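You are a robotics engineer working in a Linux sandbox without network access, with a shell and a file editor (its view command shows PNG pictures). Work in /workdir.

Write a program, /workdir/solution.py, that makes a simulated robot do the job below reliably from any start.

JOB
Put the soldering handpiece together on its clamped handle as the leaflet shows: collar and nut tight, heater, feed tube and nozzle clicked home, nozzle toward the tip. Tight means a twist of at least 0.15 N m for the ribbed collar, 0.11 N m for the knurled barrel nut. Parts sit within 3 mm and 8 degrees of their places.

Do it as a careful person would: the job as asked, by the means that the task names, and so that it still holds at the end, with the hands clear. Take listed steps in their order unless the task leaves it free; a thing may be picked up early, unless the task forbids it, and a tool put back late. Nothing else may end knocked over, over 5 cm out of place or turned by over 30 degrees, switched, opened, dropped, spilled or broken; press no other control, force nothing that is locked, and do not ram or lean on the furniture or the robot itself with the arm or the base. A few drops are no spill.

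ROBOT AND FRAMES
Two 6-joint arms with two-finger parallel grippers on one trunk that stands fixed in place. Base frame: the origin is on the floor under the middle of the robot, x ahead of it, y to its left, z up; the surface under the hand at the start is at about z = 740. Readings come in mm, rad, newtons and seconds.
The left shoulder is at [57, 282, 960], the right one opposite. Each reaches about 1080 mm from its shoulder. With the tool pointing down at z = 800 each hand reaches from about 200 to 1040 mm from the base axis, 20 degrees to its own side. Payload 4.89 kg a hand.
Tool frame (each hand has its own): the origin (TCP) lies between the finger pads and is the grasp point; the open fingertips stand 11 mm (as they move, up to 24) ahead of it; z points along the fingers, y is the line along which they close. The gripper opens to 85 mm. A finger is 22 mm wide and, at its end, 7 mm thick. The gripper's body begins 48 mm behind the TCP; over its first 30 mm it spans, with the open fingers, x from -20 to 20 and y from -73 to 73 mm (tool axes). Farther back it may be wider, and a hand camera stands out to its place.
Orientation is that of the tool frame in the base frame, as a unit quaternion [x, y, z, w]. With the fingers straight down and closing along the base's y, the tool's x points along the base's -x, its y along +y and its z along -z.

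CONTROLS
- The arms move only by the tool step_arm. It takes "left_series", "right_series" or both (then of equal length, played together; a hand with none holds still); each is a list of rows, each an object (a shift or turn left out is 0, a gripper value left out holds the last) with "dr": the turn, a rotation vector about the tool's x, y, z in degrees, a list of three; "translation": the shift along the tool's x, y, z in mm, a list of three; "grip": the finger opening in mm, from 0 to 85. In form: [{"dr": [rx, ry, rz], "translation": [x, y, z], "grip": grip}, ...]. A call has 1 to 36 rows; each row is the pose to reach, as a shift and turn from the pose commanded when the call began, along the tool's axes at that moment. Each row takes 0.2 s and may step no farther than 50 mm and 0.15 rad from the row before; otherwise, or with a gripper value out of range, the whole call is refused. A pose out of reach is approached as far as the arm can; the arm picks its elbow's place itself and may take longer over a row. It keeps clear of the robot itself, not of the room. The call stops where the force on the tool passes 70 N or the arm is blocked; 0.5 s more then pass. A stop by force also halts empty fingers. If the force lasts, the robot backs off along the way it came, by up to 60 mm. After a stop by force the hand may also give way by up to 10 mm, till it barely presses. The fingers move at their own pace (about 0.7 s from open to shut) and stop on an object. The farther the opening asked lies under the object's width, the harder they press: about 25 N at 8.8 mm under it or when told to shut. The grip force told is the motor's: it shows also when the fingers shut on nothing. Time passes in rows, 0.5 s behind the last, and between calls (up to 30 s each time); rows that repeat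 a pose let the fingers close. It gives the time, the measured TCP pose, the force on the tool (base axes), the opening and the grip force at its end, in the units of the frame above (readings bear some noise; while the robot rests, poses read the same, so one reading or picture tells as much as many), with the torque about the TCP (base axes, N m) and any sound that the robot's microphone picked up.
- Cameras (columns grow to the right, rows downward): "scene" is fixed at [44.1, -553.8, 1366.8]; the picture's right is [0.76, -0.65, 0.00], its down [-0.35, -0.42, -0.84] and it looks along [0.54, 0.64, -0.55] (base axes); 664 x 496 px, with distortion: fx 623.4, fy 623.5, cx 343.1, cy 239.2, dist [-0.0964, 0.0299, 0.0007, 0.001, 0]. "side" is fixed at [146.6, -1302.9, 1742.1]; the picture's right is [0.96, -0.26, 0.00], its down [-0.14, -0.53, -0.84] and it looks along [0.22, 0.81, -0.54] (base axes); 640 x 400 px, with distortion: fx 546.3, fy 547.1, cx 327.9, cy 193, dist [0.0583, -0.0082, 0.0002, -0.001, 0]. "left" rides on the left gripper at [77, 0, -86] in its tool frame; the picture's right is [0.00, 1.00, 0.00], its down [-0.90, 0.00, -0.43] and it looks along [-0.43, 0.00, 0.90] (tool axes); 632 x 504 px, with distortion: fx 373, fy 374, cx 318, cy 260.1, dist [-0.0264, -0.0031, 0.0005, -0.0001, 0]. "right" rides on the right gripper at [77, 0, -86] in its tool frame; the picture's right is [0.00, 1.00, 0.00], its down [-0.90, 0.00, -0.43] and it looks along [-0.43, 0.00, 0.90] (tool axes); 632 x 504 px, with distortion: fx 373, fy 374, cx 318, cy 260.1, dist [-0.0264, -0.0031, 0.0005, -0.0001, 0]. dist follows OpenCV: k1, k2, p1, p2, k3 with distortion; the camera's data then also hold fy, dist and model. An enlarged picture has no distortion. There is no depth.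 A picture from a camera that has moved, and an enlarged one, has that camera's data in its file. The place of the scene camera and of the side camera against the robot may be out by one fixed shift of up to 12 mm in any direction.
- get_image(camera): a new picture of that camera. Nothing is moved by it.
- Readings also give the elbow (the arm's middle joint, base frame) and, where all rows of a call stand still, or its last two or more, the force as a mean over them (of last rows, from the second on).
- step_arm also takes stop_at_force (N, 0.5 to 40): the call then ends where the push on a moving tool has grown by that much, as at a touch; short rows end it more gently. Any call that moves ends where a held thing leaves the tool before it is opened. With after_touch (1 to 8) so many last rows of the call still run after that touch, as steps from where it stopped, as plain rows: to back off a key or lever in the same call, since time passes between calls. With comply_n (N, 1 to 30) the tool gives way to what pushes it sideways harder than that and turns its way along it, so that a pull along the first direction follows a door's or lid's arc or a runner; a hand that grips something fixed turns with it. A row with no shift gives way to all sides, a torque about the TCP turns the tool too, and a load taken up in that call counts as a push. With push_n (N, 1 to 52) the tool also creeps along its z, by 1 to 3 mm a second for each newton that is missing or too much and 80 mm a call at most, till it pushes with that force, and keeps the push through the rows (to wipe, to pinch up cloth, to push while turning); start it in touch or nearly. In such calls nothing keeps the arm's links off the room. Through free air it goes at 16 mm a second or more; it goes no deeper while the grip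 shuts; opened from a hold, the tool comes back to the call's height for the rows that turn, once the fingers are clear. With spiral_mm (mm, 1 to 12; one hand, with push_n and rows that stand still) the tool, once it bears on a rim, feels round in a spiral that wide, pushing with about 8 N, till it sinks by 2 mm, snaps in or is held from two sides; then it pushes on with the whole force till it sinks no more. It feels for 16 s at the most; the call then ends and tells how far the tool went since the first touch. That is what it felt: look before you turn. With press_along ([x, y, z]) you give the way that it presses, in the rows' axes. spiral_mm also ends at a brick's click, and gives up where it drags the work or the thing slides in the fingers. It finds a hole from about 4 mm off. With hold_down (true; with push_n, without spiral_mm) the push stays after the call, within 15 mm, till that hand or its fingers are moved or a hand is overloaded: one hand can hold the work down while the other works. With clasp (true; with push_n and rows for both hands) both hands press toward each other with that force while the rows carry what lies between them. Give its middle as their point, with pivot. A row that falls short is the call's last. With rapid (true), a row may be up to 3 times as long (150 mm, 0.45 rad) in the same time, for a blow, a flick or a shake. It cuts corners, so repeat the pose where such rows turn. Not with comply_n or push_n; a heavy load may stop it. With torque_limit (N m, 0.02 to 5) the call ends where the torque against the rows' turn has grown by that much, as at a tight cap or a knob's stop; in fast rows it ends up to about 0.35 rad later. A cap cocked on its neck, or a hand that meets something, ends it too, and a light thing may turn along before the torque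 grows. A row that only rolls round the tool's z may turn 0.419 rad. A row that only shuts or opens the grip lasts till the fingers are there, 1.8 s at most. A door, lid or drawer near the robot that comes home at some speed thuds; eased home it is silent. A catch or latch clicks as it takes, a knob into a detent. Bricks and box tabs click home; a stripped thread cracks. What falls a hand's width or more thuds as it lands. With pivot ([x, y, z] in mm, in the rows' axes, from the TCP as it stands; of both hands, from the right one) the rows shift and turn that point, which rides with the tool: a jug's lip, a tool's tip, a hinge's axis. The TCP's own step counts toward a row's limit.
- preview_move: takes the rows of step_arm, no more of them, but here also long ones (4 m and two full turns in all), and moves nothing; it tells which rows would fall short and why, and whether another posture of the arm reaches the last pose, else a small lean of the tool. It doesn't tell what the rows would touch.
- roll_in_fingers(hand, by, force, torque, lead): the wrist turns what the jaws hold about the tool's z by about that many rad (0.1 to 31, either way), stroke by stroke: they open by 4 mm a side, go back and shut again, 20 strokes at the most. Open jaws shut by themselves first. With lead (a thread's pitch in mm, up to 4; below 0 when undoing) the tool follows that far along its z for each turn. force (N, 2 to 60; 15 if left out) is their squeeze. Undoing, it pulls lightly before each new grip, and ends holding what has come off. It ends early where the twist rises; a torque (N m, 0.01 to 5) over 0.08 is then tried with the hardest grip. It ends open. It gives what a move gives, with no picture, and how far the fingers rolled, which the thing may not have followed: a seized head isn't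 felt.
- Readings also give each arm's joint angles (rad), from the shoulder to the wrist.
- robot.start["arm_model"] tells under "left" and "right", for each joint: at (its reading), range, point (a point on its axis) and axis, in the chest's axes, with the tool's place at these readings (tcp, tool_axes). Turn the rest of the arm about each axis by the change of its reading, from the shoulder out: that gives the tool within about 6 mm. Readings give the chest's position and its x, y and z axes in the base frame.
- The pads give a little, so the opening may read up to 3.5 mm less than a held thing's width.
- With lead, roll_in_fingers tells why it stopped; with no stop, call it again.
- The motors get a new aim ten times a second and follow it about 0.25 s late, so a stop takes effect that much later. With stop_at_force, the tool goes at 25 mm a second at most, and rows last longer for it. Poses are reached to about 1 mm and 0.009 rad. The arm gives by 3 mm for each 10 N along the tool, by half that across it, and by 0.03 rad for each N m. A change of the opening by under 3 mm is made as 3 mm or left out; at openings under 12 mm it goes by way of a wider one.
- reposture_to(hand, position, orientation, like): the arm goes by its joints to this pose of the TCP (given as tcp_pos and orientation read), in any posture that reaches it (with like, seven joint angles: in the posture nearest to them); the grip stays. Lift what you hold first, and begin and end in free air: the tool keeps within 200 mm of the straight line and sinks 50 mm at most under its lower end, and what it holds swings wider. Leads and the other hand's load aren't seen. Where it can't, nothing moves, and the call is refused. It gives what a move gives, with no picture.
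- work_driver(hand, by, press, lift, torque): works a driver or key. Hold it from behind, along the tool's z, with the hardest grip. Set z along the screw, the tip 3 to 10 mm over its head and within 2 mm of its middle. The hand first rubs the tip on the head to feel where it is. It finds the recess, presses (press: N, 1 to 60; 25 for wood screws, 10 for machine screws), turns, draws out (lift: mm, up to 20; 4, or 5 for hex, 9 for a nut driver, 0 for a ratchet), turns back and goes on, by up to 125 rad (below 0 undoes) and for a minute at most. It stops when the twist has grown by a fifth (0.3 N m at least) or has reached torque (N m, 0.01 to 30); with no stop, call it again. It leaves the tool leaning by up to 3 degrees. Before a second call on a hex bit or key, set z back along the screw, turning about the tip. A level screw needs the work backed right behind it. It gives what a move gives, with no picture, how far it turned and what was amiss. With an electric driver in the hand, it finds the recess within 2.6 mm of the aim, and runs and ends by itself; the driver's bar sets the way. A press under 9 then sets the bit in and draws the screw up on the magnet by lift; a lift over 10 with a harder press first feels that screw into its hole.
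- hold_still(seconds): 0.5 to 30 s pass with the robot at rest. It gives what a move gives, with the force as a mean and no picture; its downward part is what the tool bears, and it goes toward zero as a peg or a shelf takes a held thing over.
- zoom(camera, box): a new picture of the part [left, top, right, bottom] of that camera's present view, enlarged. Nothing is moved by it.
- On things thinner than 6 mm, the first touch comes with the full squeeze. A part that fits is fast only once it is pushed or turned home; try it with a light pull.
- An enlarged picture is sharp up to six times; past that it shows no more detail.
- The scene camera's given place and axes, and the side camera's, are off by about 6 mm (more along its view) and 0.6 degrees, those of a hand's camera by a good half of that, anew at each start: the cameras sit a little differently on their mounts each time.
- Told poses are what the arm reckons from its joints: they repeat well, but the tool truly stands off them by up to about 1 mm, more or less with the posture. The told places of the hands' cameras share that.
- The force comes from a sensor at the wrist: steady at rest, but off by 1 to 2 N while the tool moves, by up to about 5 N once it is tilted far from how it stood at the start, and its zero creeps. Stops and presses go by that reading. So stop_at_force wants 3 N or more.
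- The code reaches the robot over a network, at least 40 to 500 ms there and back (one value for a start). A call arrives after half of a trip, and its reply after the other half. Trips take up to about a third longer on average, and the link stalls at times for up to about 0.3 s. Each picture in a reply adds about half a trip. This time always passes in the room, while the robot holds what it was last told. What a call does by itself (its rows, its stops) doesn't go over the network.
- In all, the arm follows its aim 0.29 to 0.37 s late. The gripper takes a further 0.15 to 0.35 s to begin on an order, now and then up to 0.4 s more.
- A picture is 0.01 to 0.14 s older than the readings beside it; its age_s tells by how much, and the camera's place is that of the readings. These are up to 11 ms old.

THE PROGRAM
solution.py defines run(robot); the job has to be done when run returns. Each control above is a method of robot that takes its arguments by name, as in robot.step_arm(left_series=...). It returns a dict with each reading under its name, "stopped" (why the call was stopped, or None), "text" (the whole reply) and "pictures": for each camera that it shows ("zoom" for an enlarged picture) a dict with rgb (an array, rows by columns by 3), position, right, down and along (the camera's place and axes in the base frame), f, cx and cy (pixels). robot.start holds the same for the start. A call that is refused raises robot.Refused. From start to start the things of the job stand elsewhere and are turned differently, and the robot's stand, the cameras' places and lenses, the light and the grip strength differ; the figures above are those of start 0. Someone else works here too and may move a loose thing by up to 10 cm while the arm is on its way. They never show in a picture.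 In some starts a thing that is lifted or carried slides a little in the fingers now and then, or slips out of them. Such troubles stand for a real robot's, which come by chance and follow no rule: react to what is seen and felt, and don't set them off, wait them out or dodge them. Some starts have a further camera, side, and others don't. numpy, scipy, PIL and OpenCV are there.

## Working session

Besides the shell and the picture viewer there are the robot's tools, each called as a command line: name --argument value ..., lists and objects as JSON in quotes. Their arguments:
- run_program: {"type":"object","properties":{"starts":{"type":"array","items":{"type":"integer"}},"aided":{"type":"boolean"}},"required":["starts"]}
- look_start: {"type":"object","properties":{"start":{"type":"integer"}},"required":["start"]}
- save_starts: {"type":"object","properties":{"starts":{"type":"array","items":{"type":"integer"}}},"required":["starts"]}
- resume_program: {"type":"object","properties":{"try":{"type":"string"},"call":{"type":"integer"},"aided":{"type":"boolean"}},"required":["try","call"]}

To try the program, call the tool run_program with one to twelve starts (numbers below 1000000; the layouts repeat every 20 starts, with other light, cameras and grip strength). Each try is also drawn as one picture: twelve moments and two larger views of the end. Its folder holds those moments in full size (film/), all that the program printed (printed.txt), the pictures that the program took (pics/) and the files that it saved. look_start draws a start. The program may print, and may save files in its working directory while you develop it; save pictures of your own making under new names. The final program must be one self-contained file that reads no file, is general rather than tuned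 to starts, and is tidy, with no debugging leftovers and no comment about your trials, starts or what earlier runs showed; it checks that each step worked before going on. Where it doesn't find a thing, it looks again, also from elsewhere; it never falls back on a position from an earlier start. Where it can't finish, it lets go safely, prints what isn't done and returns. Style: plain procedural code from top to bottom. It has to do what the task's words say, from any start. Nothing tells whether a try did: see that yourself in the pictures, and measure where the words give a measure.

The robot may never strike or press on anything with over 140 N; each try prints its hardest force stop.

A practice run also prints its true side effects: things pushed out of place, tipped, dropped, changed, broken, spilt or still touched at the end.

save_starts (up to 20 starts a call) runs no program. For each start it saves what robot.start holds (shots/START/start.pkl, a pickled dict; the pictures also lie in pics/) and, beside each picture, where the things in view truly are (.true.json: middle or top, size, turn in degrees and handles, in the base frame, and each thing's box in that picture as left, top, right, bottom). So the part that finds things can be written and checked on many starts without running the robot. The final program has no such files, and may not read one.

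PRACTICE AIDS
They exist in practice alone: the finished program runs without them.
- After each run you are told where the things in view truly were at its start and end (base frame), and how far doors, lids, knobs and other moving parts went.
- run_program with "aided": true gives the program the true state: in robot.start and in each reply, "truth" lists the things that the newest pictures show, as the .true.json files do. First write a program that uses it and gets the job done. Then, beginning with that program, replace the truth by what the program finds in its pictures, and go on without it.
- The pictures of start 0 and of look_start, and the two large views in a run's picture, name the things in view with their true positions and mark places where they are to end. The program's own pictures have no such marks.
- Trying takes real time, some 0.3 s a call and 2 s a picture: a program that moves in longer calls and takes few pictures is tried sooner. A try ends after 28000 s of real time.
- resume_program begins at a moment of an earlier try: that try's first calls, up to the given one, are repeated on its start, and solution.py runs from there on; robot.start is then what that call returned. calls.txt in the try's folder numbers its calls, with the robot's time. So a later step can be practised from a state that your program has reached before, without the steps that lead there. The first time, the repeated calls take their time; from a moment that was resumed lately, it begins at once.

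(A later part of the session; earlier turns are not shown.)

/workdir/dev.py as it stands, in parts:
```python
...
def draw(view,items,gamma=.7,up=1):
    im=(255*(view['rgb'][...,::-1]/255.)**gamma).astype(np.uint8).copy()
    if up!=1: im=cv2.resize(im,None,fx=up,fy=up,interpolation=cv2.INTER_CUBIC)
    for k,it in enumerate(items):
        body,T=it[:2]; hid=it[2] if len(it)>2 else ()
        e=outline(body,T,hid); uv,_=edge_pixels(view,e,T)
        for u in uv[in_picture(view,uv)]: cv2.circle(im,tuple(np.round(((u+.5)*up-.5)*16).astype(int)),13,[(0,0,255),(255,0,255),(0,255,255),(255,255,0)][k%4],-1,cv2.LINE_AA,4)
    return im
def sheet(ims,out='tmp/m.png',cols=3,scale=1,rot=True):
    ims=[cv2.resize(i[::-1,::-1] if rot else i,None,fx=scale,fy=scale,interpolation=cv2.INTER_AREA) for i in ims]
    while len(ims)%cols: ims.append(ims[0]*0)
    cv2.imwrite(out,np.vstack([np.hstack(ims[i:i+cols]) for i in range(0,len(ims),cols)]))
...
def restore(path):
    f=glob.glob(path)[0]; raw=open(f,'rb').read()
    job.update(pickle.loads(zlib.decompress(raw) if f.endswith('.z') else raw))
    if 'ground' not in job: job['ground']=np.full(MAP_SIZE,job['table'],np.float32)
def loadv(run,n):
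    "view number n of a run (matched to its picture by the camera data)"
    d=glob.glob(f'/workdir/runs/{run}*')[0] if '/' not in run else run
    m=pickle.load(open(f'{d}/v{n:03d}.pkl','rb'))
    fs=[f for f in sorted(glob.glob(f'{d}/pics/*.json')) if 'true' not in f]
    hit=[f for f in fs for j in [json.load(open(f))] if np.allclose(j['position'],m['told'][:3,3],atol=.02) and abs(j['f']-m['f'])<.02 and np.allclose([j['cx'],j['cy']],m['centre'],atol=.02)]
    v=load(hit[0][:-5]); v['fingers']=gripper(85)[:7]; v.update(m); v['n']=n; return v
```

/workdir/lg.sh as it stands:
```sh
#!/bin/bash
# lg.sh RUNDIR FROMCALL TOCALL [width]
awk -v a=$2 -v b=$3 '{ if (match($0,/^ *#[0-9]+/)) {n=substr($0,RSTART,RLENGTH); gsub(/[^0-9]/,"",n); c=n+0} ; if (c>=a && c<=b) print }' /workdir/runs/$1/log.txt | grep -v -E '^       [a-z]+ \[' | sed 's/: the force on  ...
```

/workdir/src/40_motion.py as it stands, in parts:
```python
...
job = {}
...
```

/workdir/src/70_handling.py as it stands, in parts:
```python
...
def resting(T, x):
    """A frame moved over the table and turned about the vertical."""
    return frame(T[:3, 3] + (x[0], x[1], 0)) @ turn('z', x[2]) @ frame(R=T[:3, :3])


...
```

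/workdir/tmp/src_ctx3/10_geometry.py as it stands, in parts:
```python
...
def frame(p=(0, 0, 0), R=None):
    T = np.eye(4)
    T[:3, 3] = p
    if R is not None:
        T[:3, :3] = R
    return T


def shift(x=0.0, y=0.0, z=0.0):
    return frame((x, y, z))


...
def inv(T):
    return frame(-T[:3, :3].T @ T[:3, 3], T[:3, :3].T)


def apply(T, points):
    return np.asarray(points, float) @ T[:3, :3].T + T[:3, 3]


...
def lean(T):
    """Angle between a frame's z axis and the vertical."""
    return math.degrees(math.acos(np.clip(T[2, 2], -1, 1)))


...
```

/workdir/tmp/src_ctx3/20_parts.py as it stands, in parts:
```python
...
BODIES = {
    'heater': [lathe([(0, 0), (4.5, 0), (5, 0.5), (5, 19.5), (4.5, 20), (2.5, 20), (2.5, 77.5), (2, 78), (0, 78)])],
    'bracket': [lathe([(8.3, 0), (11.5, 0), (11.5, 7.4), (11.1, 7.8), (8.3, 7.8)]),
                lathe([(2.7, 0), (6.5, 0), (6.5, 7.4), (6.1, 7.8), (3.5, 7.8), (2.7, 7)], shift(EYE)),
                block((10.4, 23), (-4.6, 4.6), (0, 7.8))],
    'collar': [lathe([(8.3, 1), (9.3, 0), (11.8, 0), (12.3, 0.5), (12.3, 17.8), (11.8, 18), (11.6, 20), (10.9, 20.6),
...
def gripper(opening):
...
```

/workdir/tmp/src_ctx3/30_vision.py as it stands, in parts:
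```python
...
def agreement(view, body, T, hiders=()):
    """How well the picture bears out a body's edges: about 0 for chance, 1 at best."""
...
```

```bash
cd /workdir && cat > tmp/g1.py <<'E'
from dev import *
ims=[]
for s,pick,tk,x,g in ((43,480,[625.4,-59.4,774.2],[1.39,.81,-.81],488),(46,341,[625.0,-162.0,773.8],[-.35,.21,.02],349),(47,431,[625.7,-159.7,773.8],[1.16,.45,-.16],439),(49,526,[626.4,-159.4,773.2],[1.93,-.26,-.46],534),(50,365,[724.6,-59.1,775.1],[.31,-.18,-.39],373)):
    d=f'runs/017_start{s}'
    restore(d+'/s*done_tube*')
    at=resting(job['things']['nozzle'],x)
    pv=loadv(d,pick); v=loadv(d,g)
    held=inv(frame(tk,pv['tool'][:3,:3]))@at
    print(s,at[:3,3],lean(at),held[:3,3])
    held=shift(y=-apply(held,(0,0,7.5))[1])@held
    into=inv(v['eye']); fing=[(gripper(10)[:7],into@v['tool'])]
    T=into@v['tool']@held
    print(agreement(v,BODIES['nozzle'],T,fing))
    ims+= [draw(pv,[(BODIES['nozzle'],inv(pv['eye'])@at)]),draw(v,[(BODIES['nozzle'],T,fing)]),draw(v,[])]
sheet([i[100:404,150:482] for i in ims],cols=6,scale=1)
E
./py tmp/g1.py
```

```text
43 [625.19 -59.97 749.16] 1.2074182697257333e-06 [ 0.14 -0.66 25.04]
0.6302250461057511
46 [ 625.81 -161.17  748.58] 0.0 [-0.99  0.81 25.22]
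0.08333780984062181
47 [ 626.19 -159.97  748.05] 0.0 [-0.45 -0.43 25.75]
0.5579338194994519
49 [ 626.93 -160.36  745.83] 1.2074182697257333e-06 [-0.52 -1.01 27.37]
0.09564125884445991
50 [724.74 -58.67 749.01] 8.537736462515939e-07 [-0.32  0.41 26.09]
0.16560306069535533
```

View /workdir/tmp/m.png

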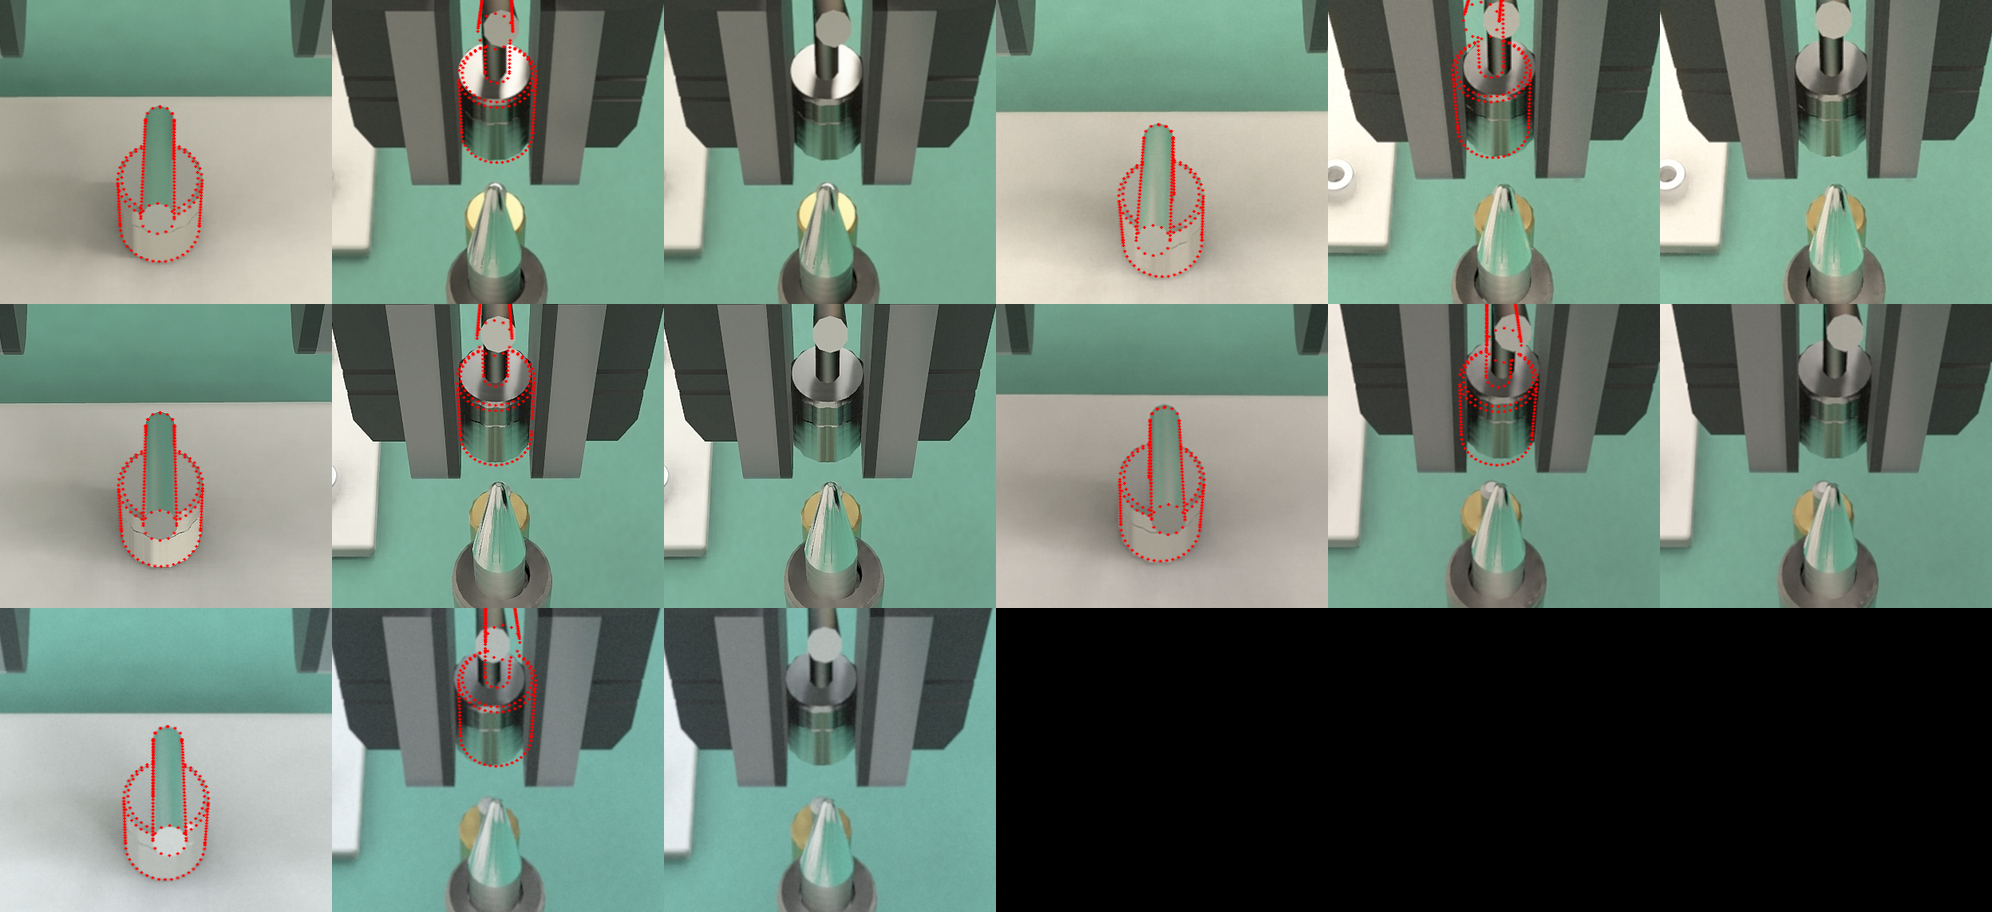

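```bash
cd /workdir && for s in 40 43 44 47 49 50; do echo "== $s"; grep -v '^      ' runs/017_start$s/log.txt | awk '/^way/{w=$0; f=1} /^ *#[0-9]+/{n=$1} /^gauge/{ if (f || $3+0<0) print n, substr(w,1,60), "|", substr($0,1,90); f=0} /slid\?/{print "        ", substr($0,1,100)} /^Setback/{print n, $0}' | grep -v nozzle | awk 'length<200' | grep -B1 -E 'slid|Setback' | grep -v '^--' | cut -c1-175 | head -24; done
```

```text
== 40
#82 way heater fit left 0.0 slant 0 0 [ 0.    0.   53.85] 19 19 | gauge heater [0.52 0.77 0.43 0.8 ] [-0.4  -0.64  0.08 -2.29 -5.5  -0.    0.61 -0.23 -0.15 
           slid? 8 0 [0.49 0.79 0.43 0.77] [ 2.82 -0.37  0.25  0.15  1.85  0.    0.66  0.3  -0.23 -0.32 -0.13
#200 way spacer fit right 0.2 slant 0 0 [ 0.    0.   27.15] 23 17 | gauge spacer [0.78 0.93 0.09 0.89] [ 1.57  0.61 -0.05  1.66 -0.63 -0.   -1.33  0.2   0.51 
           slid? -8 8 [ 0.74  0.96 -0.04  0.93] [ 4.18 -0.2   2.67 -0.81  2.9   0.   -1.14  0.03 -0.   -0.01 
           slid? 0 8 [0.68 0.96 0.07 0.33] [ 2.42  0.2   4.91  0.32 -0.4  -0.   -0.98 -0.01 -0.   -0.07 -0.05
           slid? 8 8 [0.74 0.96 0.06 0.92] [ 3.39 -0.09  3.51 -0.74 -1.15 -0.   -1.28 -0.19 -0.   -0.   -0.14
#271 Setback: there is no room to take the spacer.
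#271 Setback: there is no room to take the spacer.
#271 Setback: there is no room to take the spacer.
#271 Setback: there is no room to take the spacer.
#271 Setback: there is no room to take the spacer.
#271 Setback: there is no room to take the spacer.
#271 Setback: there is no room to take the spacer.
#271 Setback: there is no room to take the spacer.
== 43
#82 way heater fit left 0.0 slant 0 0 [ 0.    0.   53.85] 19 19 | gauge heater [0.43 0.82 0.27 0.76] [-0.12 -1.41  0.82 -1.38 -7.8  -0.   -0.36 -0.21 -0.28 
           slid? -16 0 [0.67 0.74 0.25 0.8 ] [-7.31  0.07  1.83  0.54  1.43  0.   -0.34 -0.23 -0.28 -0.33  0.
           slid? 0 8 [0.72 0.8  0.1  0.79] [ 0.95 -0.33  3.77 -0.34 -0.94  0.   -0.42 -0.21  0.05 -0.37  0.1 
           slid? 8 8 [0.71 0.78 0.38 0.73] [ 3.63 -0.35  7.28 -0.13  0.01 -0.   -0.43 -0.21 -0.06 -0.37  0.05
#118 way bracket fit right 2.7 slant 25 25 [ 7.61  0.   26.46] 37 | gauge bracket [0.25 0.9  0.52 0.94] [ 1.69  0.51  1.87  0.56  1.66 -3.4   0.68  0.91  0.8 
#118 Setback: the bracket and its place are not seen clearly.
#146 way bracket fit right 2.5 slant 30 30 [ 9.9   0.   25.31] 37 | gauge bracket [0.53 0.74 0.39 0.6 ] [ 0.88 -1.49  0.55  0.18  1.89 -1.06  0.6  -0.13  2.14
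           slid? 0 8 [0.79 0.57 0.79 0.53] [-0.14  0.16  7.87  0.04 -0.08  0.04  0.53  0.01  6.38 -0.14  0.02
#318 way barrel fit left 0.1 slant 0 0 [ 0.    0.   51.38] 27 24 | gauge barrel [0.85 0.75 0.85 0.66] [-0.1   0.04  0.78  0.18 -0.33  0.   -0.44 -0.22  0.55 
#331 Setback: the nut is no longer where it was.
#454 way tube fit right 0.6 slant 15 15 [ 9.55  0.   60.75] 24 18 | gauge tube [0.78 0.81 0.76 0.8 ] [-1.43  0.89  1.07  0.04  0.29 -0.    0.8   0.18  0.88  0
           slid? -32 8 [0.31 0.84 0.17 0.76] [-7.64 -1.36  4.15 -2.28  0.08  1.71 -0.56 -0.72 -0.26 -0.04  0.
           slid? -24 8 [0.32 0.84 0.38 0.76] [-5.75 -3.32  5.11  0.06 -1.96  2.64 -0.53 -0.62 -0.   -0.05  0.
           slid? -16 0 [0.56 0.74 0.19 0.76] [-6.47 -0.97 -1.03 -1.12 -1.35  0.5  -0.55 -0.31  0.39 -0.07  0.
           slid? -24 0 [ 0.36 -0.03  0.3   0.61] [-6.27 -1.85 -1.04  0.95 -2.52  0.42 -5.08 -6.79  1.9  -0.37
           slid? -24 8 [ 0.4  -0.1   0.34  0.57] [-1.22 -2.93  5.48 -0.67 -1.61 -1.09 -5.06 -6.63  0.65 -0.4 
== 44
#82 way heater fit left 0.0 slant 0 0 [ 0.    0.   53.85] 19 19 | gauge heater [0.56 0.82 0.81 0.77] [-0.05  0.53  0.47  0.09 -0.15 -0.   -0.73 -0.15 -0.35 
#119 Setback: the bracket slipped out of the fingers.
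#119 Setback: the bracket is not to be seen.
#119 Setback: the bracket is not to be seen.
#119 Setback: the bracket is not to be seen.
#119 Setback: the bracket is not to be seen.
#119 Setback: the bracket is not to be seen.
#119 Setback: the bracket is not to be seen.
#119 Setback: the bracket is not to be seen.
#119 Setback: the bracket is not to be seen.
== 47
#132 way bracket fit right 2.7 slant 25 25 [ 7.61  0.   26.46] 37 | gauge bracket [0.47 0.97 0.38 0.9 ] [ 0.69  0.07  0.85  0.66  1.05 -0.84  0.89 -0.91 -0.2 
#132 Setback: the bracket and its place are not seen clearly.
#161 way bracket fit right 2.7 slant 25 25 [ 7.61  0.   26.46] 37 | gauge bracket [0.19 0.95 0.17 0.89] [-1.65  0.98  0.75  0.19  1.1  -4.29  0.92 -0.47 -0.2 
#161 Setback: the bracket and its place are not seen clearly.
#406 way tube fit right 0.6 slant 10 10 [ 5.42  0.   63.16] 24 15 | gauge tube [0.78 0.81 0.67 0.78] [-0.45 -0.1   0.94 -0.26 -0.04  0.    1.07  0.4   0.84 -0
           slid? -8 0 [0.53 0.78 0.   0.76] [-1.31  0.07  1.49 -0.05 -2.32  1.61  0.73 -0.01  0.5  -0.01  0.1
           slid? 8 8 [0.51 0.01 0.17 0.75] [-1.57 -0.1   0.54 -0.04 -1.59  0.57 -2.91 -6.59  3.03 -0.15 -0.08
           slid? 32 8 [0.51 0.   0.28 0.59] [ 5.75  5.95 -4.31  0.82  6.94 -2.83 -2.27 -5.55  0.7  -0.39 -0.0
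           slid? -32 0 [ 0.19  0.   -0.06  0.75] [ 0.05 -3.9  -0.18  0.92  0.66 -1.2  -0.64  0.7   0.74 -0.07
           slid? -32 8 [0.31 0.   0.16 0.75] [-3.78 -3.74 -6.83  2.63 -4.47  1.7  -0.6  -1.38  3.85 -0.04  0.
           slid? -16 0 [0.47 0.   0.17 0.74] [ 0.69 -0.42  5.58  0.8  14.93 -2.48 -0.28  3.19 -2.25 -0.05 -0.
           slid? -32 0 [0.21 0.77 0.07 0.73] [-7.45 -2.31 -0.32 -0.11 -1.57 -2.09  0.64 -0.2   0.94  0.06  0.
           slid? -32 8 [0.31 0.69 0.1  0.75] [-5.76  3.62 -0.11 -0.72 -1.    0.61  0.69 -0.38  0.54  0.03  0.
           slid? -16 8 [ 0.42  0.75 -0.    0.8 ] [-0.98 -0.55  0.26  0.09  0.11  0.86  0.66 -0.27  0.66  0.07
           slid? 8 0 [0.33 0.72 0.27 0.72] [-1.42  0.5   3.15  2.54  1.75 -0.8   0.7  -0.26  0.2  -0.09  0.09
== 49
#82 way heater fit left 0.0 slant 0 0 [ 0.    0.   53.85] 19 19 | gauge heater [0.9  0.83 0.83 0.81] [ 0.96  0.57  0.42 -0.24 -0.02 -0.   -0.6   0.72 -0.25 
#115 Setback: the bracket slipped out of the fingers.
#198 Setback: the bracket slipped out of the fingers.
#358 way spacer fit left 0.4 slant 0 0 [ 0.    0.   28.65] 23 20 | gauge spacer [0.76 0.83 0.09 0.79] [-0.24  0.09  1.66 -1.48 -0.23 -0.   -0.3   0.5  -0.04 
           slid? 8 8 [0.74 0.81 0.13 0.85] [ 1.33  0.82  5.48  2.24 -1.09  0.    0.35  0.17 -0.    0.04 -0.02
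#491 way tube fit right 0.6 slant 10 10 [ 5.42  0.   63.16] 24 15 | gauge tube [0.77 0.7  0.74 0.7 ] [-1.14 -0.24  2.62  0.36 -0.12 -0.    0.37  0.6   0.76 -0
           slid? -16 0 [0.54 0.04 0.   0.77] [-5.   -0.17  2.03 -0.41 -1.8  -0.58 -1.62  1.51  0.12  0.09  0.
           slid? -8 8 [0.5  0.   0.16 0.8 ] [-0.26 -3.72  1.35 -0.94 -0.33 -3.47 -3.42 -1.94  0.99  0.09 -0.0
           slid? 0 8 [0.6  0.   0.15 0.8 ] [-0.7  -3.68  0.59 -0.93 -4.39 -0.88 -3.26 -2.72  1.97  0.08 -0.01
           slid? -32 0 [ 0.36  0.   -0.13  0.78] [-1.19 -4.31 -0.29  0.64 -0.55 -1.59 -0.33  0.69  0.03  0.04
           slid? -32 8 [0.5  0.36 0.2  0.78] [ -6.56  -4.49 -11.37   1.11  -1.53  -2.95   1.43   0.35   2.86 
           slid? -32 0 [0.42 0.19 0.4  0.78] [-0.91 -2.33  5.68  1.83 -0.26 -1.22  5.26  3.9  -1.05  0.1  -0.
== 50
#240 way tip fit left 0.1 slant 0 0 [ 0.   0.  38.9] 23 20 | gauge tip [0.66 0.89 0.94 0.71] [-0.03 -0.48 -0.14 -0.23 -0.1   0.    0.15 -0.28 -0.39  0.
           slid? -8 0 [0.67 0.72 0.71 0.76] [-3.02 -0.    0.25  0.5   1.   -0.   -0.92  0.15  0.02  0.04  0.1
#343 way tube fit right 1.0 slant 20 20 [13.59  0.   60.97] 24 18 | gauge tube [0.78 0.77 0.58 0.7 ] [-0.97  0.84 -0.63 -0.12  0.22 -0.   -0.98 -0.14  0.28  0
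           slid? 0 8 [0.46 0.71 0.62 0.76] [-3.27 -0.96  5.57  0.19 -0.55 -0.21 -0.24 -0.07 -1.01 -0.12  0.15
           slid? -16 0 [0.48 0.38 0.   0.76] [-3.99 -0.08  0.42 -0.16 -1.4  -0.24 -1.18 -0.72  0.51 -0.14  0.
           slid? 0 8 [ 0.71  0.   -0.15  0.8 ] [-2.8   0.15  2.69  0.08 -0.63  0.39  0.11  0.29  0.61 -0.09 -
           slid? 16 8 [0.66 0.21 0.19 0.79] [ 2.11 -3.06 -2.04  0.58 -0.82  0.51 -0.61 -0.66  0.46 -0.09  0.0
           slid? -24 8 [ 0.41  0.   -0.06  0.8 ] [-1.59 -0.86  0.18 -0.03 -0.93  0.3  -0.13  0.52  0.18 -0.12
           slid? -16 0 [0.58 0.   0.06 0.77] [-2.24 -0.03  1.87 -0.24 -1.54 -0.06 -0.23  0.43  0.18 -0.14  0.
           slid? 8 8 [0.87 0.   0.04 0.79] [ 2.87  0.39 -4.73  0.72  0.89 -0.89 -0.57 -0.29  0.63 -0.11  0.01
           slid? -32 0 [ 0.25  0.   -0.01  0.76] [-6.59 -5.12  1.86  1.48 -2.1   0.8  -0.17  0.68  0.19 -0.13
           slid? -24 8 [ 0.44  0.   -0.01  0.79] [ 3.6   0.3  -1.53 -0.49  1.32  0.81 -0.05  0.49  0.19 -0.11
```

```bash
cd /workdir && ./lg.sh 017_start40 196 275 170 | head -70; ./lg.sh 017_start44 108 122 220;  ./lg.sh 017_start49 108 116 220; ./lg.sh 017_start49 190 200 220
```

```text
   #200 t=549 {'right': 6, 'F': 5} [558.5, -130.4, 766.2] F [-0.2, -0.4, 0.8] w 23.2 | 
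watch left ahead -38 theirs 32 azimuth -8 [4.44 3.91 3.46 3.23 3.36 2.77 2.6  2.52 2.63 2.13]
gauge spacer [0.78 0.93 0.09 0.89] [ 1.57  0.61 -0.05  1.66 -0.63 -0.   -1.33  0.2   0.51 -0.01 -0.07 -0.    0.13 -0.09 -0.03]
align spacer off [ 1.66  1.74 13.28] askew [ 1.48 -0.5  -0.  ]
gauge spacer [0.72 0.93 0.   0.89] [-0.27  0.01  0.52  0.14 -0.41 -0.   -1.24  0.07  0.34 -0.01 -0.11  0.    0.28  0.06  0.03]
align spacer off [-0.52 -0.76  0.93] askew [ 0.26 -0.48 -0.  ]
gauge spacer [0.7  0.93 0.43 0.89] [-1.01 -0.03  1.24 -0.08  0.33 -0.   -0.43  0.28  0.36 -0.04 -0.11  0.    0.03 -0.24 -0.15]
align spacer off [-1.8  -1.01  1.83] askew [ 0.19 -0.16 -0.  ]
gauge spacer [ 0.52  0.92 -0.02  0.9 ] [-0.23  0.13  1.07 -1.67  0.36 -0.   -1.65 -0.24 -0.06  0.   -0.15  0.    0.61  0.43  0.46]
  slid? -8 8 [ 0.74  0.96 -0.04  0.93] [ 4.18 -0.2   2.67 -0.81  2.9   0.   -1.14  0.03 -0.   -0.01 -0.09  0.    0.17  0.15 -0.12]
align spacer off [ 5.12  3.06 -4.64] askew [-0.79 -4.77  0.  ]
gauge spacer [0.63 0.83 0.4  0.88] [-2.9  -0.75  3.22 -2.54  3.13 -0.    0.31  0.94 -0.   -0.02 -0.15 -0.   -0.23 -0.94  0.05]
align spacer off [-3.29 -3.02  3.23] askew [-2.56  2.9   0.  ]
gauge spacer [ 0.78  0.88 -0.02  0.89] [-0.13  0.85 -0.23  2.88  1.18 -0.   -0.93  0.18  0.55  0.02 -0.07 -0.    0.24 -0.15 -0.23]
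align spacer off [ 0.71  1.44 -0.37] askew [2.61 1.27 0.  ]
gauge spacer [0.76 0.89 0.07 0.9 ] [ 0.11  0.12 -0.1   0.49 -0.09 -0.   -1.31 -0.06  0.25  0.02 -0.14  0.    0.29  0.13  0.13]
align spacer off [ 0.18 -0.08  0.45] askew [0.79 0.08 0.  ]
   #226 t=589 {'right': 11, 'F': 4} [557.8, 28.7, 959.8] F [-0.6, -0.2, 1.0] w 8.8 | stopped in row 10 (right hand)
enter spacer True depth 2.2
gauge spacer [0.71 0.88 0.   0.88] [-0.33  0.05  0.3   0.18  0.31 -0.   -1.45 -0.11  0.03  0.01 -0.15 -0.    0.45  0.18  0.35]
align spacer off [-0.09  0.13  0.38] askew [0.96 0.39 0.  ]
gauge spacer [0.74 0.92 0.   0.87] [-0.45 -0.08  0.42 -0.26  0.48 -0.   -1.5  -0.18  0.11  0.01 -0.13 -0.    0.45  0.28  0.31]
align spacer off [-0.69 -0.22 -0.05] askew [-0.48  0.36  0.  ]
gauge spacer [0.73 0.93 0.   0.89] [-0.06  0.05  0.01  0.16  0.16  0.   -1.17 -0.11  0.36 -0.01 -0.15 -0.    0.37  0.14 -0.01]
align spacer off [-0.14 -0.58  0.03] askew [-0.33  0.5   0.  ]
gauge spacer [0.71 0.92 0.   0.89] [-0.03 -0.03  0.27 -0.05 -0.5  -0.   -1.36  0.03  0.38 -0.04 -0.1  -0.    0.23  0.05  0.07]
align spacer off [-0.03 -0.42  0.16] askew [-0.15 -0.44  0.  ]
   #239 t=602 {'right': 11, 'F': 5} [558.1, 29.2, 959.7] F [-0.4, -0.2, 1.2] w 8.8 | stopped in row 11 (right hand)
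enter spacer True depth 1.4
gauge spacer [0.75 0.94 0.35 0.89] [-0.63 -0.03  0.65 -0.06  0.49 -0.   -0.21  0.46  0.52  0.   -0.12 -0.   -0.03 -0.54 -0.38]
align spacer off [-1.9  -1.94  0.67] askew [-0.22  0.05  0.  ]
gauge spacer [0.58 0.91 0.   0.9 ] [ 0.39  0.05 -0.   -1.65  0.61  0.   -0.86  0.04  0.48 -0.   -0.11 -0.    0.14 -0.   -0.17]
  slid? 0 8 [0.68 0.96 0.07 0.33] [ 2.42  0.2   4.91  0.32 -0.4  -0.   -0.98 -0.01 -0.   -0.07 -0.05 -0.   -0.    1.39 -0.66]
  slid? 8 8 [0.74 0.96 0.06 0.92] [ 3.39 -0.09  3.51 -0.74 -1.15 -0.   -1.28 -0.19 -0.   -0.   -0.14 -0.    0.24  0.28  0.29]
align spacer off [ 3.17  2.63 -3.84] askew [-0.54  7.11 -0.  ]
gauge spacer [0.71 0.93 0.   0.87] [ 0.01 -0.11  0.15 -0.07  0.1  -0.   -0.72  0.5   0.81 -0.01 -0.08 -0.    0.16 -0.46 -0.53]
align spacer off [-0.67 -1.1  -0.55] askew [-0.2   0.17 -0.  ]
gauge spacer [0.75 0.91 0.   0.87] [-0.14  0.05  0.26 -0.03 -1.05 -0.   -1.2   0.01  0.48  0.02 -0.18 -0.    0.22  0.14 -0.11]
align spacer off [ 0.42  0.18 -0.05] askew [-0.05 -1.32 -0.  ]
gauge spacer [0.68 0.94 0.   0.88] [ 0.27  0.14 -0.05  0.44 -1.12 -0.   -0.39  0.37  1.03 -0.04 -0.08 -0.   -0.08 -0.31 -0.8 ]
align spacer off [-0.8  -0.61 -0.4 ] askew [ 0.17 -1.97 -0.  ]
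gauge spacer [0.74 0.92 0.   0.87] [-0.52 -0.12  0.59 -0.17 -0.14  0.   -1.27  0.09  0.49  0.01 -0.19  0.    0.17  0.01 -0.04]
align spacer off [-0.04  0.16  0.34] askew [ 0.24 -1.45 -0.  ]
gauge spacer [ 0.69  0.93 -0.    0.9 ] [ 0.33  0.09 -0.34  0.07 -0.15 -0.   -0.72  0.41  0.81  0.   -0.13 -0.   -0.1  -0.4  -0.46]
align spacer off [-0.23 -0.12 -0.3 ] askew [ 0.32 -1.59 -0.  ]
gauge spacer [0.7  0.94 0.   0.87] [ 0.18 -0.01 -0.15 -0.02 -0.2  -0.   -0.65  0.25  0.74 -0.01 -0.12  0.   -0.08 -0.17 -0.41]
align spacer off [-0.16 -0.18 -0.28] askew [ 0.07 -1.35 -0.  ]
   #265 t=634 {'right': 10, 'F': 7} [554.5, 26.9, 959.3] F [-0.2, -0.2, 1.9] w 8.8 | 
enter spacer False depth 5.5
   #266 t=636 {'right': 21, 'F': 4} [554.5, 27.0, 959.3] F [0.1, -0.1, 1.5] w 8.8 | stopped in row 3 (right hand)
sunk spacer 37.8
   #268 t=638 {'right': 22, 'F': 6} [554.6, 27.0, 959.3] F [-0.2, -0.5, 1.5] w 8.8 | stopped in row 5 (right hand)
sunk spacer 37.7
   #270 t=641 {'right': 22, 'F': 6} [554.7, 27.3, 959.3] F [-0.1, -0.4, 1.2] w 8.8 | stopped in row 4 (right hand)
sunk spacer 37.7
   #271 t=643 {'right': 1} [554.6, 27.3, 959.3] F [0.1, -0.5, 0.3] w 16.8 | heard: thud
watch left ahead -38 theirs 28 azimuth -38 [2.01 1.46 1.17 1.09 0.9  0.36 0.08 0.09 0.33 0.84 1.6  2.62 3.9 ]
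examine spacer -0.04 [ 0.55  0.03 -0.43] [ 1.21  1.6   4.34 -2.22  1.25  0.  ] over 4.3
== snap carried_spacer call 276 t 649.4 cpu 199
watch right ahead 42 theirs -38 azimuth 32 [0.17 0.15 0.37 0.86 0.63 0.66 0.94 1.48 2.24]
examine spacer -0.12 [ 0.06  0.55 -0.76] [-1.41  2.14  3.53 -2.36 -1.43 -0.  ] over 3.5
found nut 0.93 [ 416.78 -128.85  746.25] tilt 0
found barrel 0.88 [588.98 185.69 771.55] tilt 0
found tube 0.76 [624.57 -99.46 778.8 ] tilt 0
found tip 0.76 [548.61 240.53 775.14] tilt 0
found nozzle 0.70 [ 625.4  -160.25  770.51] tilt 0
found spacer 0.81 [277.3  -16.24 741.1 ] tilt 91
Setback: there is no room to take the spacer.
== snap setback_spacer call 332 t 736.8 cpu 237
watch right ahead 42 theirs -52 azimuth 22 [2.08 1.26 0.69 0.39 0.33 0.53 0.61 0.35 0.33 0.59 1.1  1.86 2.84]
   #116 t=222 {'left': 5, 'F': 5} [676.4, 47.9, 767.5] F [-0.4, -0.8, -0.7] w 36.8 | 
   #119 t=226 {'left': 34} [675.7, 48.1, 943.5] F [0.0, -0.2, -1.6] w 0.0 | stopped in row 5 (left hand): the held thing left the tool; the commanded pose is now the measured one
Setback: the bracket slipped out of the fingers.
== snap setback_bracket call 125 t 235.9 cpu 196
watch right ahead 42 theirs -51 azimuth 23 [2.16 1.32 0.74 0.42 0.36 0.57 0.71 0.44 0.42 0.68 1.15 1.88 2.9 ]
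examine bracket 0.09 [ 0.86  0.85 -0.17] [ -0.79  -0.28  -5.63   0.78  -0.05 -18.95] over -5.6
found spacer 0.91 [666.48  -5.31 746.49] tilt 0
found nut 0.89 [622.83  37.48 746.49] tilt 0
found barrel 0.87 [672.72 315.55 763.28] tilt 0
found tube 0.76 [625.87 -98.72 779.31] tilt 0
found tip 0.73 [549.3  241.61 775.86] tilt 0
found nozzle 0.69 [ 625.98 -158.81  771.31] tilt 0
found collar 0.69 [670.47 117.99 751.06] tilt 109
found spacer 0.92 [666.34  -5.45 746.21] tilt 0
found nut 0.90 [622.63  37.42 746.5 ] tilt 0
found barrel 0.87 [672.69 315.59 762.99] tilt 0
found tube 0.79 [625.66 -98.86 779.4 ] tilt 0
found nozzle 0.76 [ 625.82 -159.    771.28] tilt 0
found tip 0.73 [549.2  241.59 775.79] tilt 0
found collar 0.69 [670.38 118.21 750.96] tilt 109
found spacer 0.91 [666.36  -5.46 746.08] tilt 0
found nut 0.90 [622.62  37.42 746.5 ] tilt 0
found barrel 0.87 [672.71 315.63 762.88] tilt 0
found tip 0.79 [549.18 241.68 775.76] tilt 0
found tube 0.79 [625.48 -98.7  779.44] tilt 0
found nozzle 0.76 [ 625.64 -158.81  771.36] tilt 0
found collar 0.69 [670.4  118.25 750.95] tilt 110
Setback: the bracket is not to be seen.
== snap setback_bracket call 223 t 412.6 cpu 362
watch right ahead 42 theirs -51 azimuth 23 [2.16 1.32 0.74 0.42 0.36 0.57 0.71 0.44 0.42 0.68 1.15 1.88 2.9 ]
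examine bracket 0.11 [ 0.76  1.   -0.19] [ -0.95  -0.35  -5.74   0.83  -0.01 -18.12] over -5.7
found spacer 0.90 [666.53  -5.31 745.83] tilt 0
found nut 0.89 [622.78  37.51 746.23] tilt 0
found barrel 0.88 [672.74 315.8  762.75] tilt 0
found tube 0.77 [625.77 -98.69 779.11] tilt 0
found tip 0.72 [549.25 241.8  775.59] tilt 0
found nozzle 0.69 [ 625.88 -158.8   771.02] tilt 0
found collar 0.69 [670.32 118.1  751.07] tilt 110
found spacer 0.92 [666.4   -5.52 745.84] tilt 0
found nut 0.90 [622.59  37.41 746.31] tilt 0
found barrel 0.88 [672.71 315.64 762.45] tilt 0
found tube 0.82 [625.6  -98.88 779.25] tilt 0
found nozzle 0.76 [ 625.73 -159.01  771.13] tilt 0
found tip 0.72 [549.15 241.68 775.65] tilt 0
found collar 0.69 [670.26 118.27 751.  ] tilt 109
found spacer 0.92 [666.39  -5.54 745.85] tilt 0
found nut 0.90 [622.58  37.4  746.33] tilt 0
found barrel 0.87 [672.76 315.71 762.41] tilt 0
found tube 0.82 [625.46 -98.67 779.39] tilt 0
found tip 0.78 [549.15 241.68 775.65] tilt 0
found nozzle 0.75 [ 625.57 -158.74  771.38] tilt 0
found collar 0.69 [670.07 118.25 751.32] tilt 109
Setback: the bracket is not to be seen.
== snap setback_bracket call 321 t 568.0 cpu 482
watch right ahead 42 theirs -51 azimuth 23 [2.16 1.32 0.74 0.42 0.36 0.57 0.71 0.44 0.42 0.68 1.15 1.88 2.9 ]
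examine bracket 0.07 [ 0.51  0.78 -0.21] [ -1.15  -0.4   -5.95   0.35   0.12 -19.41] over -5.9
found spacer 0.90 [666.51  -5.53 745.64] tilt 0
found nut 0.89 [622.73  37.27 746.04] tilt 0
found barrel 0.88 [672.81 315.7  762.35] tilt 0
found tube 0.76 [625.7  -98.93 779.03] tilt 0
found tip 0.73 [549.17 241.51 775.45] tilt 0
found collar 0.70 [670.19 117.78 750.86] tilt 109
found nozzle 0.68 [ 625.8  -159.01  770.97] tilt 0
found spacer 0.92 [666.38  -5.62 745.69] tilt 0
found nut 0.90 [622.55  37.26 746.15] tilt 0
found barrel 0.88 [672.6  315.49 762.47] tilt 0
found tube 0.81 [625.54 -99.02 779.16] tilt 0
found nozzle 0.78 [ 625.69 -159.14  771.05] tilt 0
found tip 0.73 [549.08 241.51 775.54] tilt 0
found collar 0.70 [669.76 118.03 751.52] tilt 108
found spacer 0.92 [666.36  -5.63 745.72] tilt 0
found nut 0.90 [622.53  37.26 746.2 ] tilt 0
found barrel 0.88 [672.62 315.44 762.32] tilt 0
found tube 0.81 [625.43 -98.84 779.27] tilt 0
found tip 0.79 [549.11 241.58 775.49] tilt 0
found nozzle 0.78 [ 625.66 -158.96  771.16] tilt 0
found collar 0.69 [669.56 118.02 751.81] tilt 108
Setback: the bracket is not to be seen.
== snap setback_bracket call 419 t 704.7 cpu 568
watch right ahead 42 theirs -51 azimuth 23 [2.16 1.32 0.74 0.42 0.36 0.57 0.71 0.44 0.42 0.68 1.15 1.88 2.9 ]
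examine bracket 0.10 [ 0.78  0.69 -0.23] [ -0.75  -0.26  -5.58   1.29   0.11 -19.76] over -5.6
found spacer 0.91 [666.56  -5.42 745.62] tilt 0
found nut 0.89 [622.78  37.37 746.09] tilt 0
found barrel 0.88 [672.82 315.79 762.46] tilt 0
found tube 0.75 [625.8  -98.9  779.01] tilt 0
found tip 0.73 [549.18 241.65 775.44] tilt 0
found nozzle 0.68 [ 625.89 -159.01  770.9 ] tilt 0
found collar 0.67 [670.26 117.95 750.85] tilt 109
found spacer 0.92 [666.43  -5.55 745.73] tilt 0
found nut 0.89 [622.59  37.33 746.26] tilt 0
found barrel 0.88 [672.65 315.61 762.58] tilt 0
found tube 0.80 [625.68 -99.02 779.12] tilt 0
found nozzle 0.78 [ 625.84 -159.17  770.97] tilt 0
found tip 0.73 [549.01 241.63 775.65] tilt 0
found collar 0.69 [669.76 118.06 751.68] tilt 108
found spacer 0.92 [666.41  -5.56 745.78] tilt 0
found nut 0.89 [622.56  37.32 746.33] tilt 0
found barrel 0.87 [672.65 315.6  762.62] tilt 0
found tube 0.80 [625.54 -98.79 779.26] tilt 0
found tip 0.79 [548.96 241.62 775.68] tilt 0
found nozzle 0.78 [ 625.68 -158.91  771.17] tilt 0
found collar 0.68 [669.61 118.05 751.9 ] tilt 108
Setback: the bracket is not to be seen.
== snap setback_bracket call 517 t 828.2 cpu 641
watch right ahead 42 theirs -51 azimuth 23 [2.16 1.32 0.74 0.42 0.36 0.57 0.71 0.44 0.42 0.68 1.15 1.88 2.9 ]
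examine bracket 0.08 [ 0.78  0.72 -0.29] [ -1.05  -0.37  -5.9    0.56  -0.03 -19.65] over -5.9
found spacer 0.91 [666.45  -5.36 745.67] tilt 0
found nut 0.88 [622.72  37.53 746.1 ] tilt 0
found barrel 0.87 [672.81 315.95 762.54] tilt 0
found tube 0.76 [625.72 -98.7  779.04] tilt 0
found tip 0.73 [549.11 241.75 775.55] tilt 0
found collar 0.71 [669.98 118.08 751.19] tilt 109
found nozzle 0.70 [ 625.82 -158.79  770.94] tilt 0
found spacer 0.92 [666.35  -5.49 745.76] tilt 0
found nut 0.89 [622.55  37.47 746.22] tilt 0
found barrel 0.87 [672.77 315.87 762.5 ] tilt 0
found tube 0.80 [625.58 -98.84 779.2 ] tilt 0
found nozzle 0.77 [ 625.72 -158.98  771.06] tilt 0
found tip 0.73 [549.03 241.72 775.62] tilt 0
found collar 0.70 [670.33 118.32 750.62] tilt 109
found spacer 0.92 [666.33  -5.5  745.81] tilt 0
found nut 0.89 [622.53  37.46 746.27] tilt 0
found barrel 0.87 [672.76 315.86 762.49] tilt 0
found tube 0.80 [625.46 -98.64 779.35] tilt 0
found tip 0.79 [549.02 241.69 775.6 ] tilt 0
found nozzle 0.77 [ 625.58 -158.74  771.32] tilt 0
found collar 0.70 [670.36 118.33 750.59] tilt 110
Setback: the bracket is not to be seen.
== snap setback_bracket call 615 t 951.2 cpu 714
watch right ahead 42 theirs -51 azimuth 23 [2.16 1.32 0.74 0.42 0.36 0.57 0.71 0.44 0.42 0.68 1.15 1.88 2.9 ]
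examine bracket 0.11 [ 0.75  0.68 -0.35] [ -0.88  -0.29  -5.59   0.55  -0.26 -20.18] over -5.6
found spacer 0.91 [666.58  -5.47 745.61] tilt 0
found nut 0.89 [622.85  37.32 746.02] tilt 0
found barrel 0.88 [673.02 315.83 762.38] tilt 0
found tube 0.75 [625.8  -98.93 779.06] tilt 0
found tip 0.73 [549.33 241.67 775.33] tilt 0
found nozzle 0.70 [ 625.93 -159.03  770.94] tilt 0
found collar 0.67 [670.58 117.89 750.47] tilt 110
found spacer 0.92 [666.48  -5.58 745.61] tilt 0
found nut 0.90 [622.68  37.29 746.11] tilt 0
found barrel 0.88 [672.91 315.71 762.37] tilt 0
found tube 0.80 [625.66 -99.03 779.13] tilt 0
found nozzle 0.77 [ 625.78 -159.15  771.05] tilt 0
found tip 0.73 [549.18 241.6  775.43] tilt 0
found collar 0.67 [670.6  118.19 750.34] tilt 110
found spacer 0.92 [666.47  -5.59 745.63] tilt 0
found nut 0.90 [622.66  37.29 746.14] tilt 0
found barrel 0.88 [672.9  315.7  762.38] tilt 0
found tube 0.80 [625.52 -98.79 779.26] tilt 0
found tip 0.79 [549.19 241.6  775.45] tilt 0
found nozzle 0.77 [ 625.58 -158.86  771.28] tilt 0
found collar 0.67 [670.61 118.22 750.33] tilt 110
Setback: the bracket is not to be seen.
== snap setback_bracket call 713 t 1076.4 cpu 789
watch right ahead 42 theirs -51 azimuth 23 [2.16 1.32 0.74 0.42 0.36 0.57 0.71 0.44 0.42 0.68 1.15 1.88 2.9 ]
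examine bracket 0.10 [ 0.77  1.1  -0.37] [ -0.81  -0.29  -5.59   0.89  -0.22 -20.78] over -5.6
found spacer 0.91 [666.51  -5.49 745.62] tilt 0
found nut 0.89 [622.8   37.38 746.11] tilt 0
found barrel 0.88 [672.94 315.73 762.15] tilt 0
found tube 0.76 [625.76 -98.85 779.14] tilt 0
found tip 0.72 [549.26 241.62 775.46] tilt 0
found nozzle 0.70 [ 625.87 -158.9   771.13] tilt 0
found collar 0.69 [670.43 118.   750.63] tilt 109
found spacer 0.91 [666.39  -5.61 745.74] tilt 0
found nut 0.90 [622.6   37.33 746.28] tilt 0
found barrel 0.87 [672.72 315.57 762.22] tilt 0
found tube 0.80 [625.59 -98.95 779.31] tilt 0
found nozzle 0.76 [ 625.76 -159.07  771.23] tilt 0
found tip 0.73 [549.08 241.61 775.68] tilt 0
found collar 0.69 [670.29 118.17 750.82] tilt 109
found spacer 0.91 [666.36  -5.62 745.81] tilt 0
found nut 0.90 [622.56  37.33 746.37] tilt 0
found barrel 0.89 [672.64 315.59 762.52] tilt 0
found tube 0.80 [625.47 -98.73 779.44] tilt 0
found tip 0.78 [549.09 241.6  775.78] tilt 0
found nozzle 0.76 [ 625.58 -158.81  771.43] tilt 0
found collar 0.71 [669.8  118.09 751.62] tilt 108
Setback: the bracket is not to be seen.
== snap setback_bracket call 813 t 1205.4 cpu 867
watch right ahead 42 theirs -51 azimuth 23 [2.16 1.32 0.74 0.42 0.36 0.57 0.71 0.44 0.42 0.68 1.15 1.88 2.9 ]
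examine bracket 0.08 [ 0.67  0.73 -0.21] [ -1.11  -0.41  -5.9    0.57   0.23 -19.27] over -5.9
found spacer 0.91 [666.59  -5.5  745.79] tilt 0
found nut 0.89 [622.83  37.3  746.21] tilt 0
found barrel 0.86 [672.89 315.57 762.38] tilt 0
found tube 0.76 [625.79 -98.89 779.22] tilt 0
found tip 0.72 [549.28 241.49 775.64] tilt 0
found nozzle 0.70 [ 625.85 -158.94  771.2 ] tilt 0
found collar 0.67 [670.23 118.04 751.34] tilt 109
found spacer 0.92 [666.4   -5.54 745.84] tilt 0
found nut 0.90 [622.57  37.31 746.34] tilt 0
found barrel 0.86 [672.77 315.56 762.4 ] tilt 0
found tube 0.80 [625.63 -98.98 779.25] tilt 0
found nozzle 0.79 [ 625.69 -159.05  771.27] tilt 0
found tip 0.72 [549.07 241.51 775.75] tilt 0
found collar 0.67 [670.79 117.84 750.02] tilt 109
found spacer 0.92 [666.37  -5.55 745.87] tilt 0
found nut 0.90 [622.54  37.31 746.4 ] tilt 0
found barrel 0.86 [672.71 315.5  762.39] tilt 0
found tube 0.80 [625.49 -98.79 779.33] tilt 0
found nozzle 0.79 [ 625.53 -158.82  771.45] tilt 0
found tip 0.77 [549.07 241.59 775.7 ] tilt 0
found collar 0.68 [669.78 118.   751.77] tilt 108
Setback: the bracket is not to be seen.
== snap setback_bracket call 913 t 1333.3 cpu 942
Giving up: the bracket could not be fitted.
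Not done: bracket, collar, spacer, tip, barrel, nut, tube, nozzle.
   #112 t=219 {'right': 5, 'F': 5} [548.3, -204.3, 764.4] F [0.2, -0.9, 0.3] w 37.5 | 
   #115 t=223 {'right': 24} [548.1, -204.5, 858.7] F [0.6, -1.2, -0.1] w 0.0 | stopped in row 3 (right hand): the held thing left the tool; the commanded pose is now the measured one
Setback: the bracket slipped out of the fingers.
== snap setback_bracket call 122 t 232.5 cpu 268
watch right ahead 42 theirs -52 azimuth 22 [2.12 1.3  0.73 0.42 0.39 0.61 0.68 0.41 0.41 0.67 1.17 1.91 2.94]
examine bracket -0.01 [ 0.59 -0.34  0.01] [ 0.23  0.1   0.24 -0.13  0.26 -0.8 ] over 0.2
found spacer 0.94 [496.2  -50.62 745.45] tilt 0
found nut 0.93 [ 486.58 -139.84  745.34] tilt 0
found barrel 0.91 [429.84 -51.12 762.87] tilt 0
found tube 0.77 [625.42 -99.69 778.57] tilt 0
found tip 0.76 [550.53 241.67 774.78] tilt 0
found collar 0.73 [642.13 109.95 750.13] tilt 109
found nozzle 0.73 [ 624.82 -159.84  770.16] tilt 0
found bracket 0.87 [ 543.41 -203.21  742.25] tilt 0
way bracket stage right 1.0 slant 0 0 [ 0.   -0.   26.32] 37 37
confirm bracket 0.66 [ 2.24 -1.11  0.23]
   #195 t=370 {'left': 5, 'F': 5} [405.5, 32.5, 767.0] F [0.9, 0.7, -0.8] w 37.5 | 
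   #198 t=375 {'left': 21} [421.8, 32.5, 1060.0] F [0.5, 0.8, -1.1] w 0.0 | stopped in row 10 (left hand): the held thing left the tool; the commanded pose is now the measured one
Setback: the bracket slipped out of the fingers.
== snap setback_bracket call 204 t 384.0 cpu 456
watch right ahead 42 theirs -52 azimuth 22 [2.12 1.3  0.73 0.42 0.39 0.61 0.68 0.41 0.41 0.67 1.17 1.91 2.94]
examine bracket 0.01 [ 0.48 -0.4   0.05] [ 0.23  0.12  0.28 -0.11  0.09 -0.4 ] over 0.3
found spacer 0.94 [496.22 -50.77 745.05] tilt 0
found nut 0.93 [ 486.6  -140.06  745.03] tilt 0
found barrel 0.91 [429.84 -51.7  762.79] tilt 0
found tube 0.78 [625.58 -99.78 778.29] tilt 0
found tip 0.76 [550.5  241.55 774.54] tilt 0
found collar 0.74 [642.09 109.88 750.17] tilt 109
found nozzle 0.71 [ 625.   -160.1   769.72] tilt 0
found bracket 0.80 [322.51  46.02 743.81] tilt 0
way bracket fit left 2.7 slant 25 25 [ 7.61 -0.   26.46] 37 28
confirm bracket 0.72 [ 0.71 -0.26  0.37]
```

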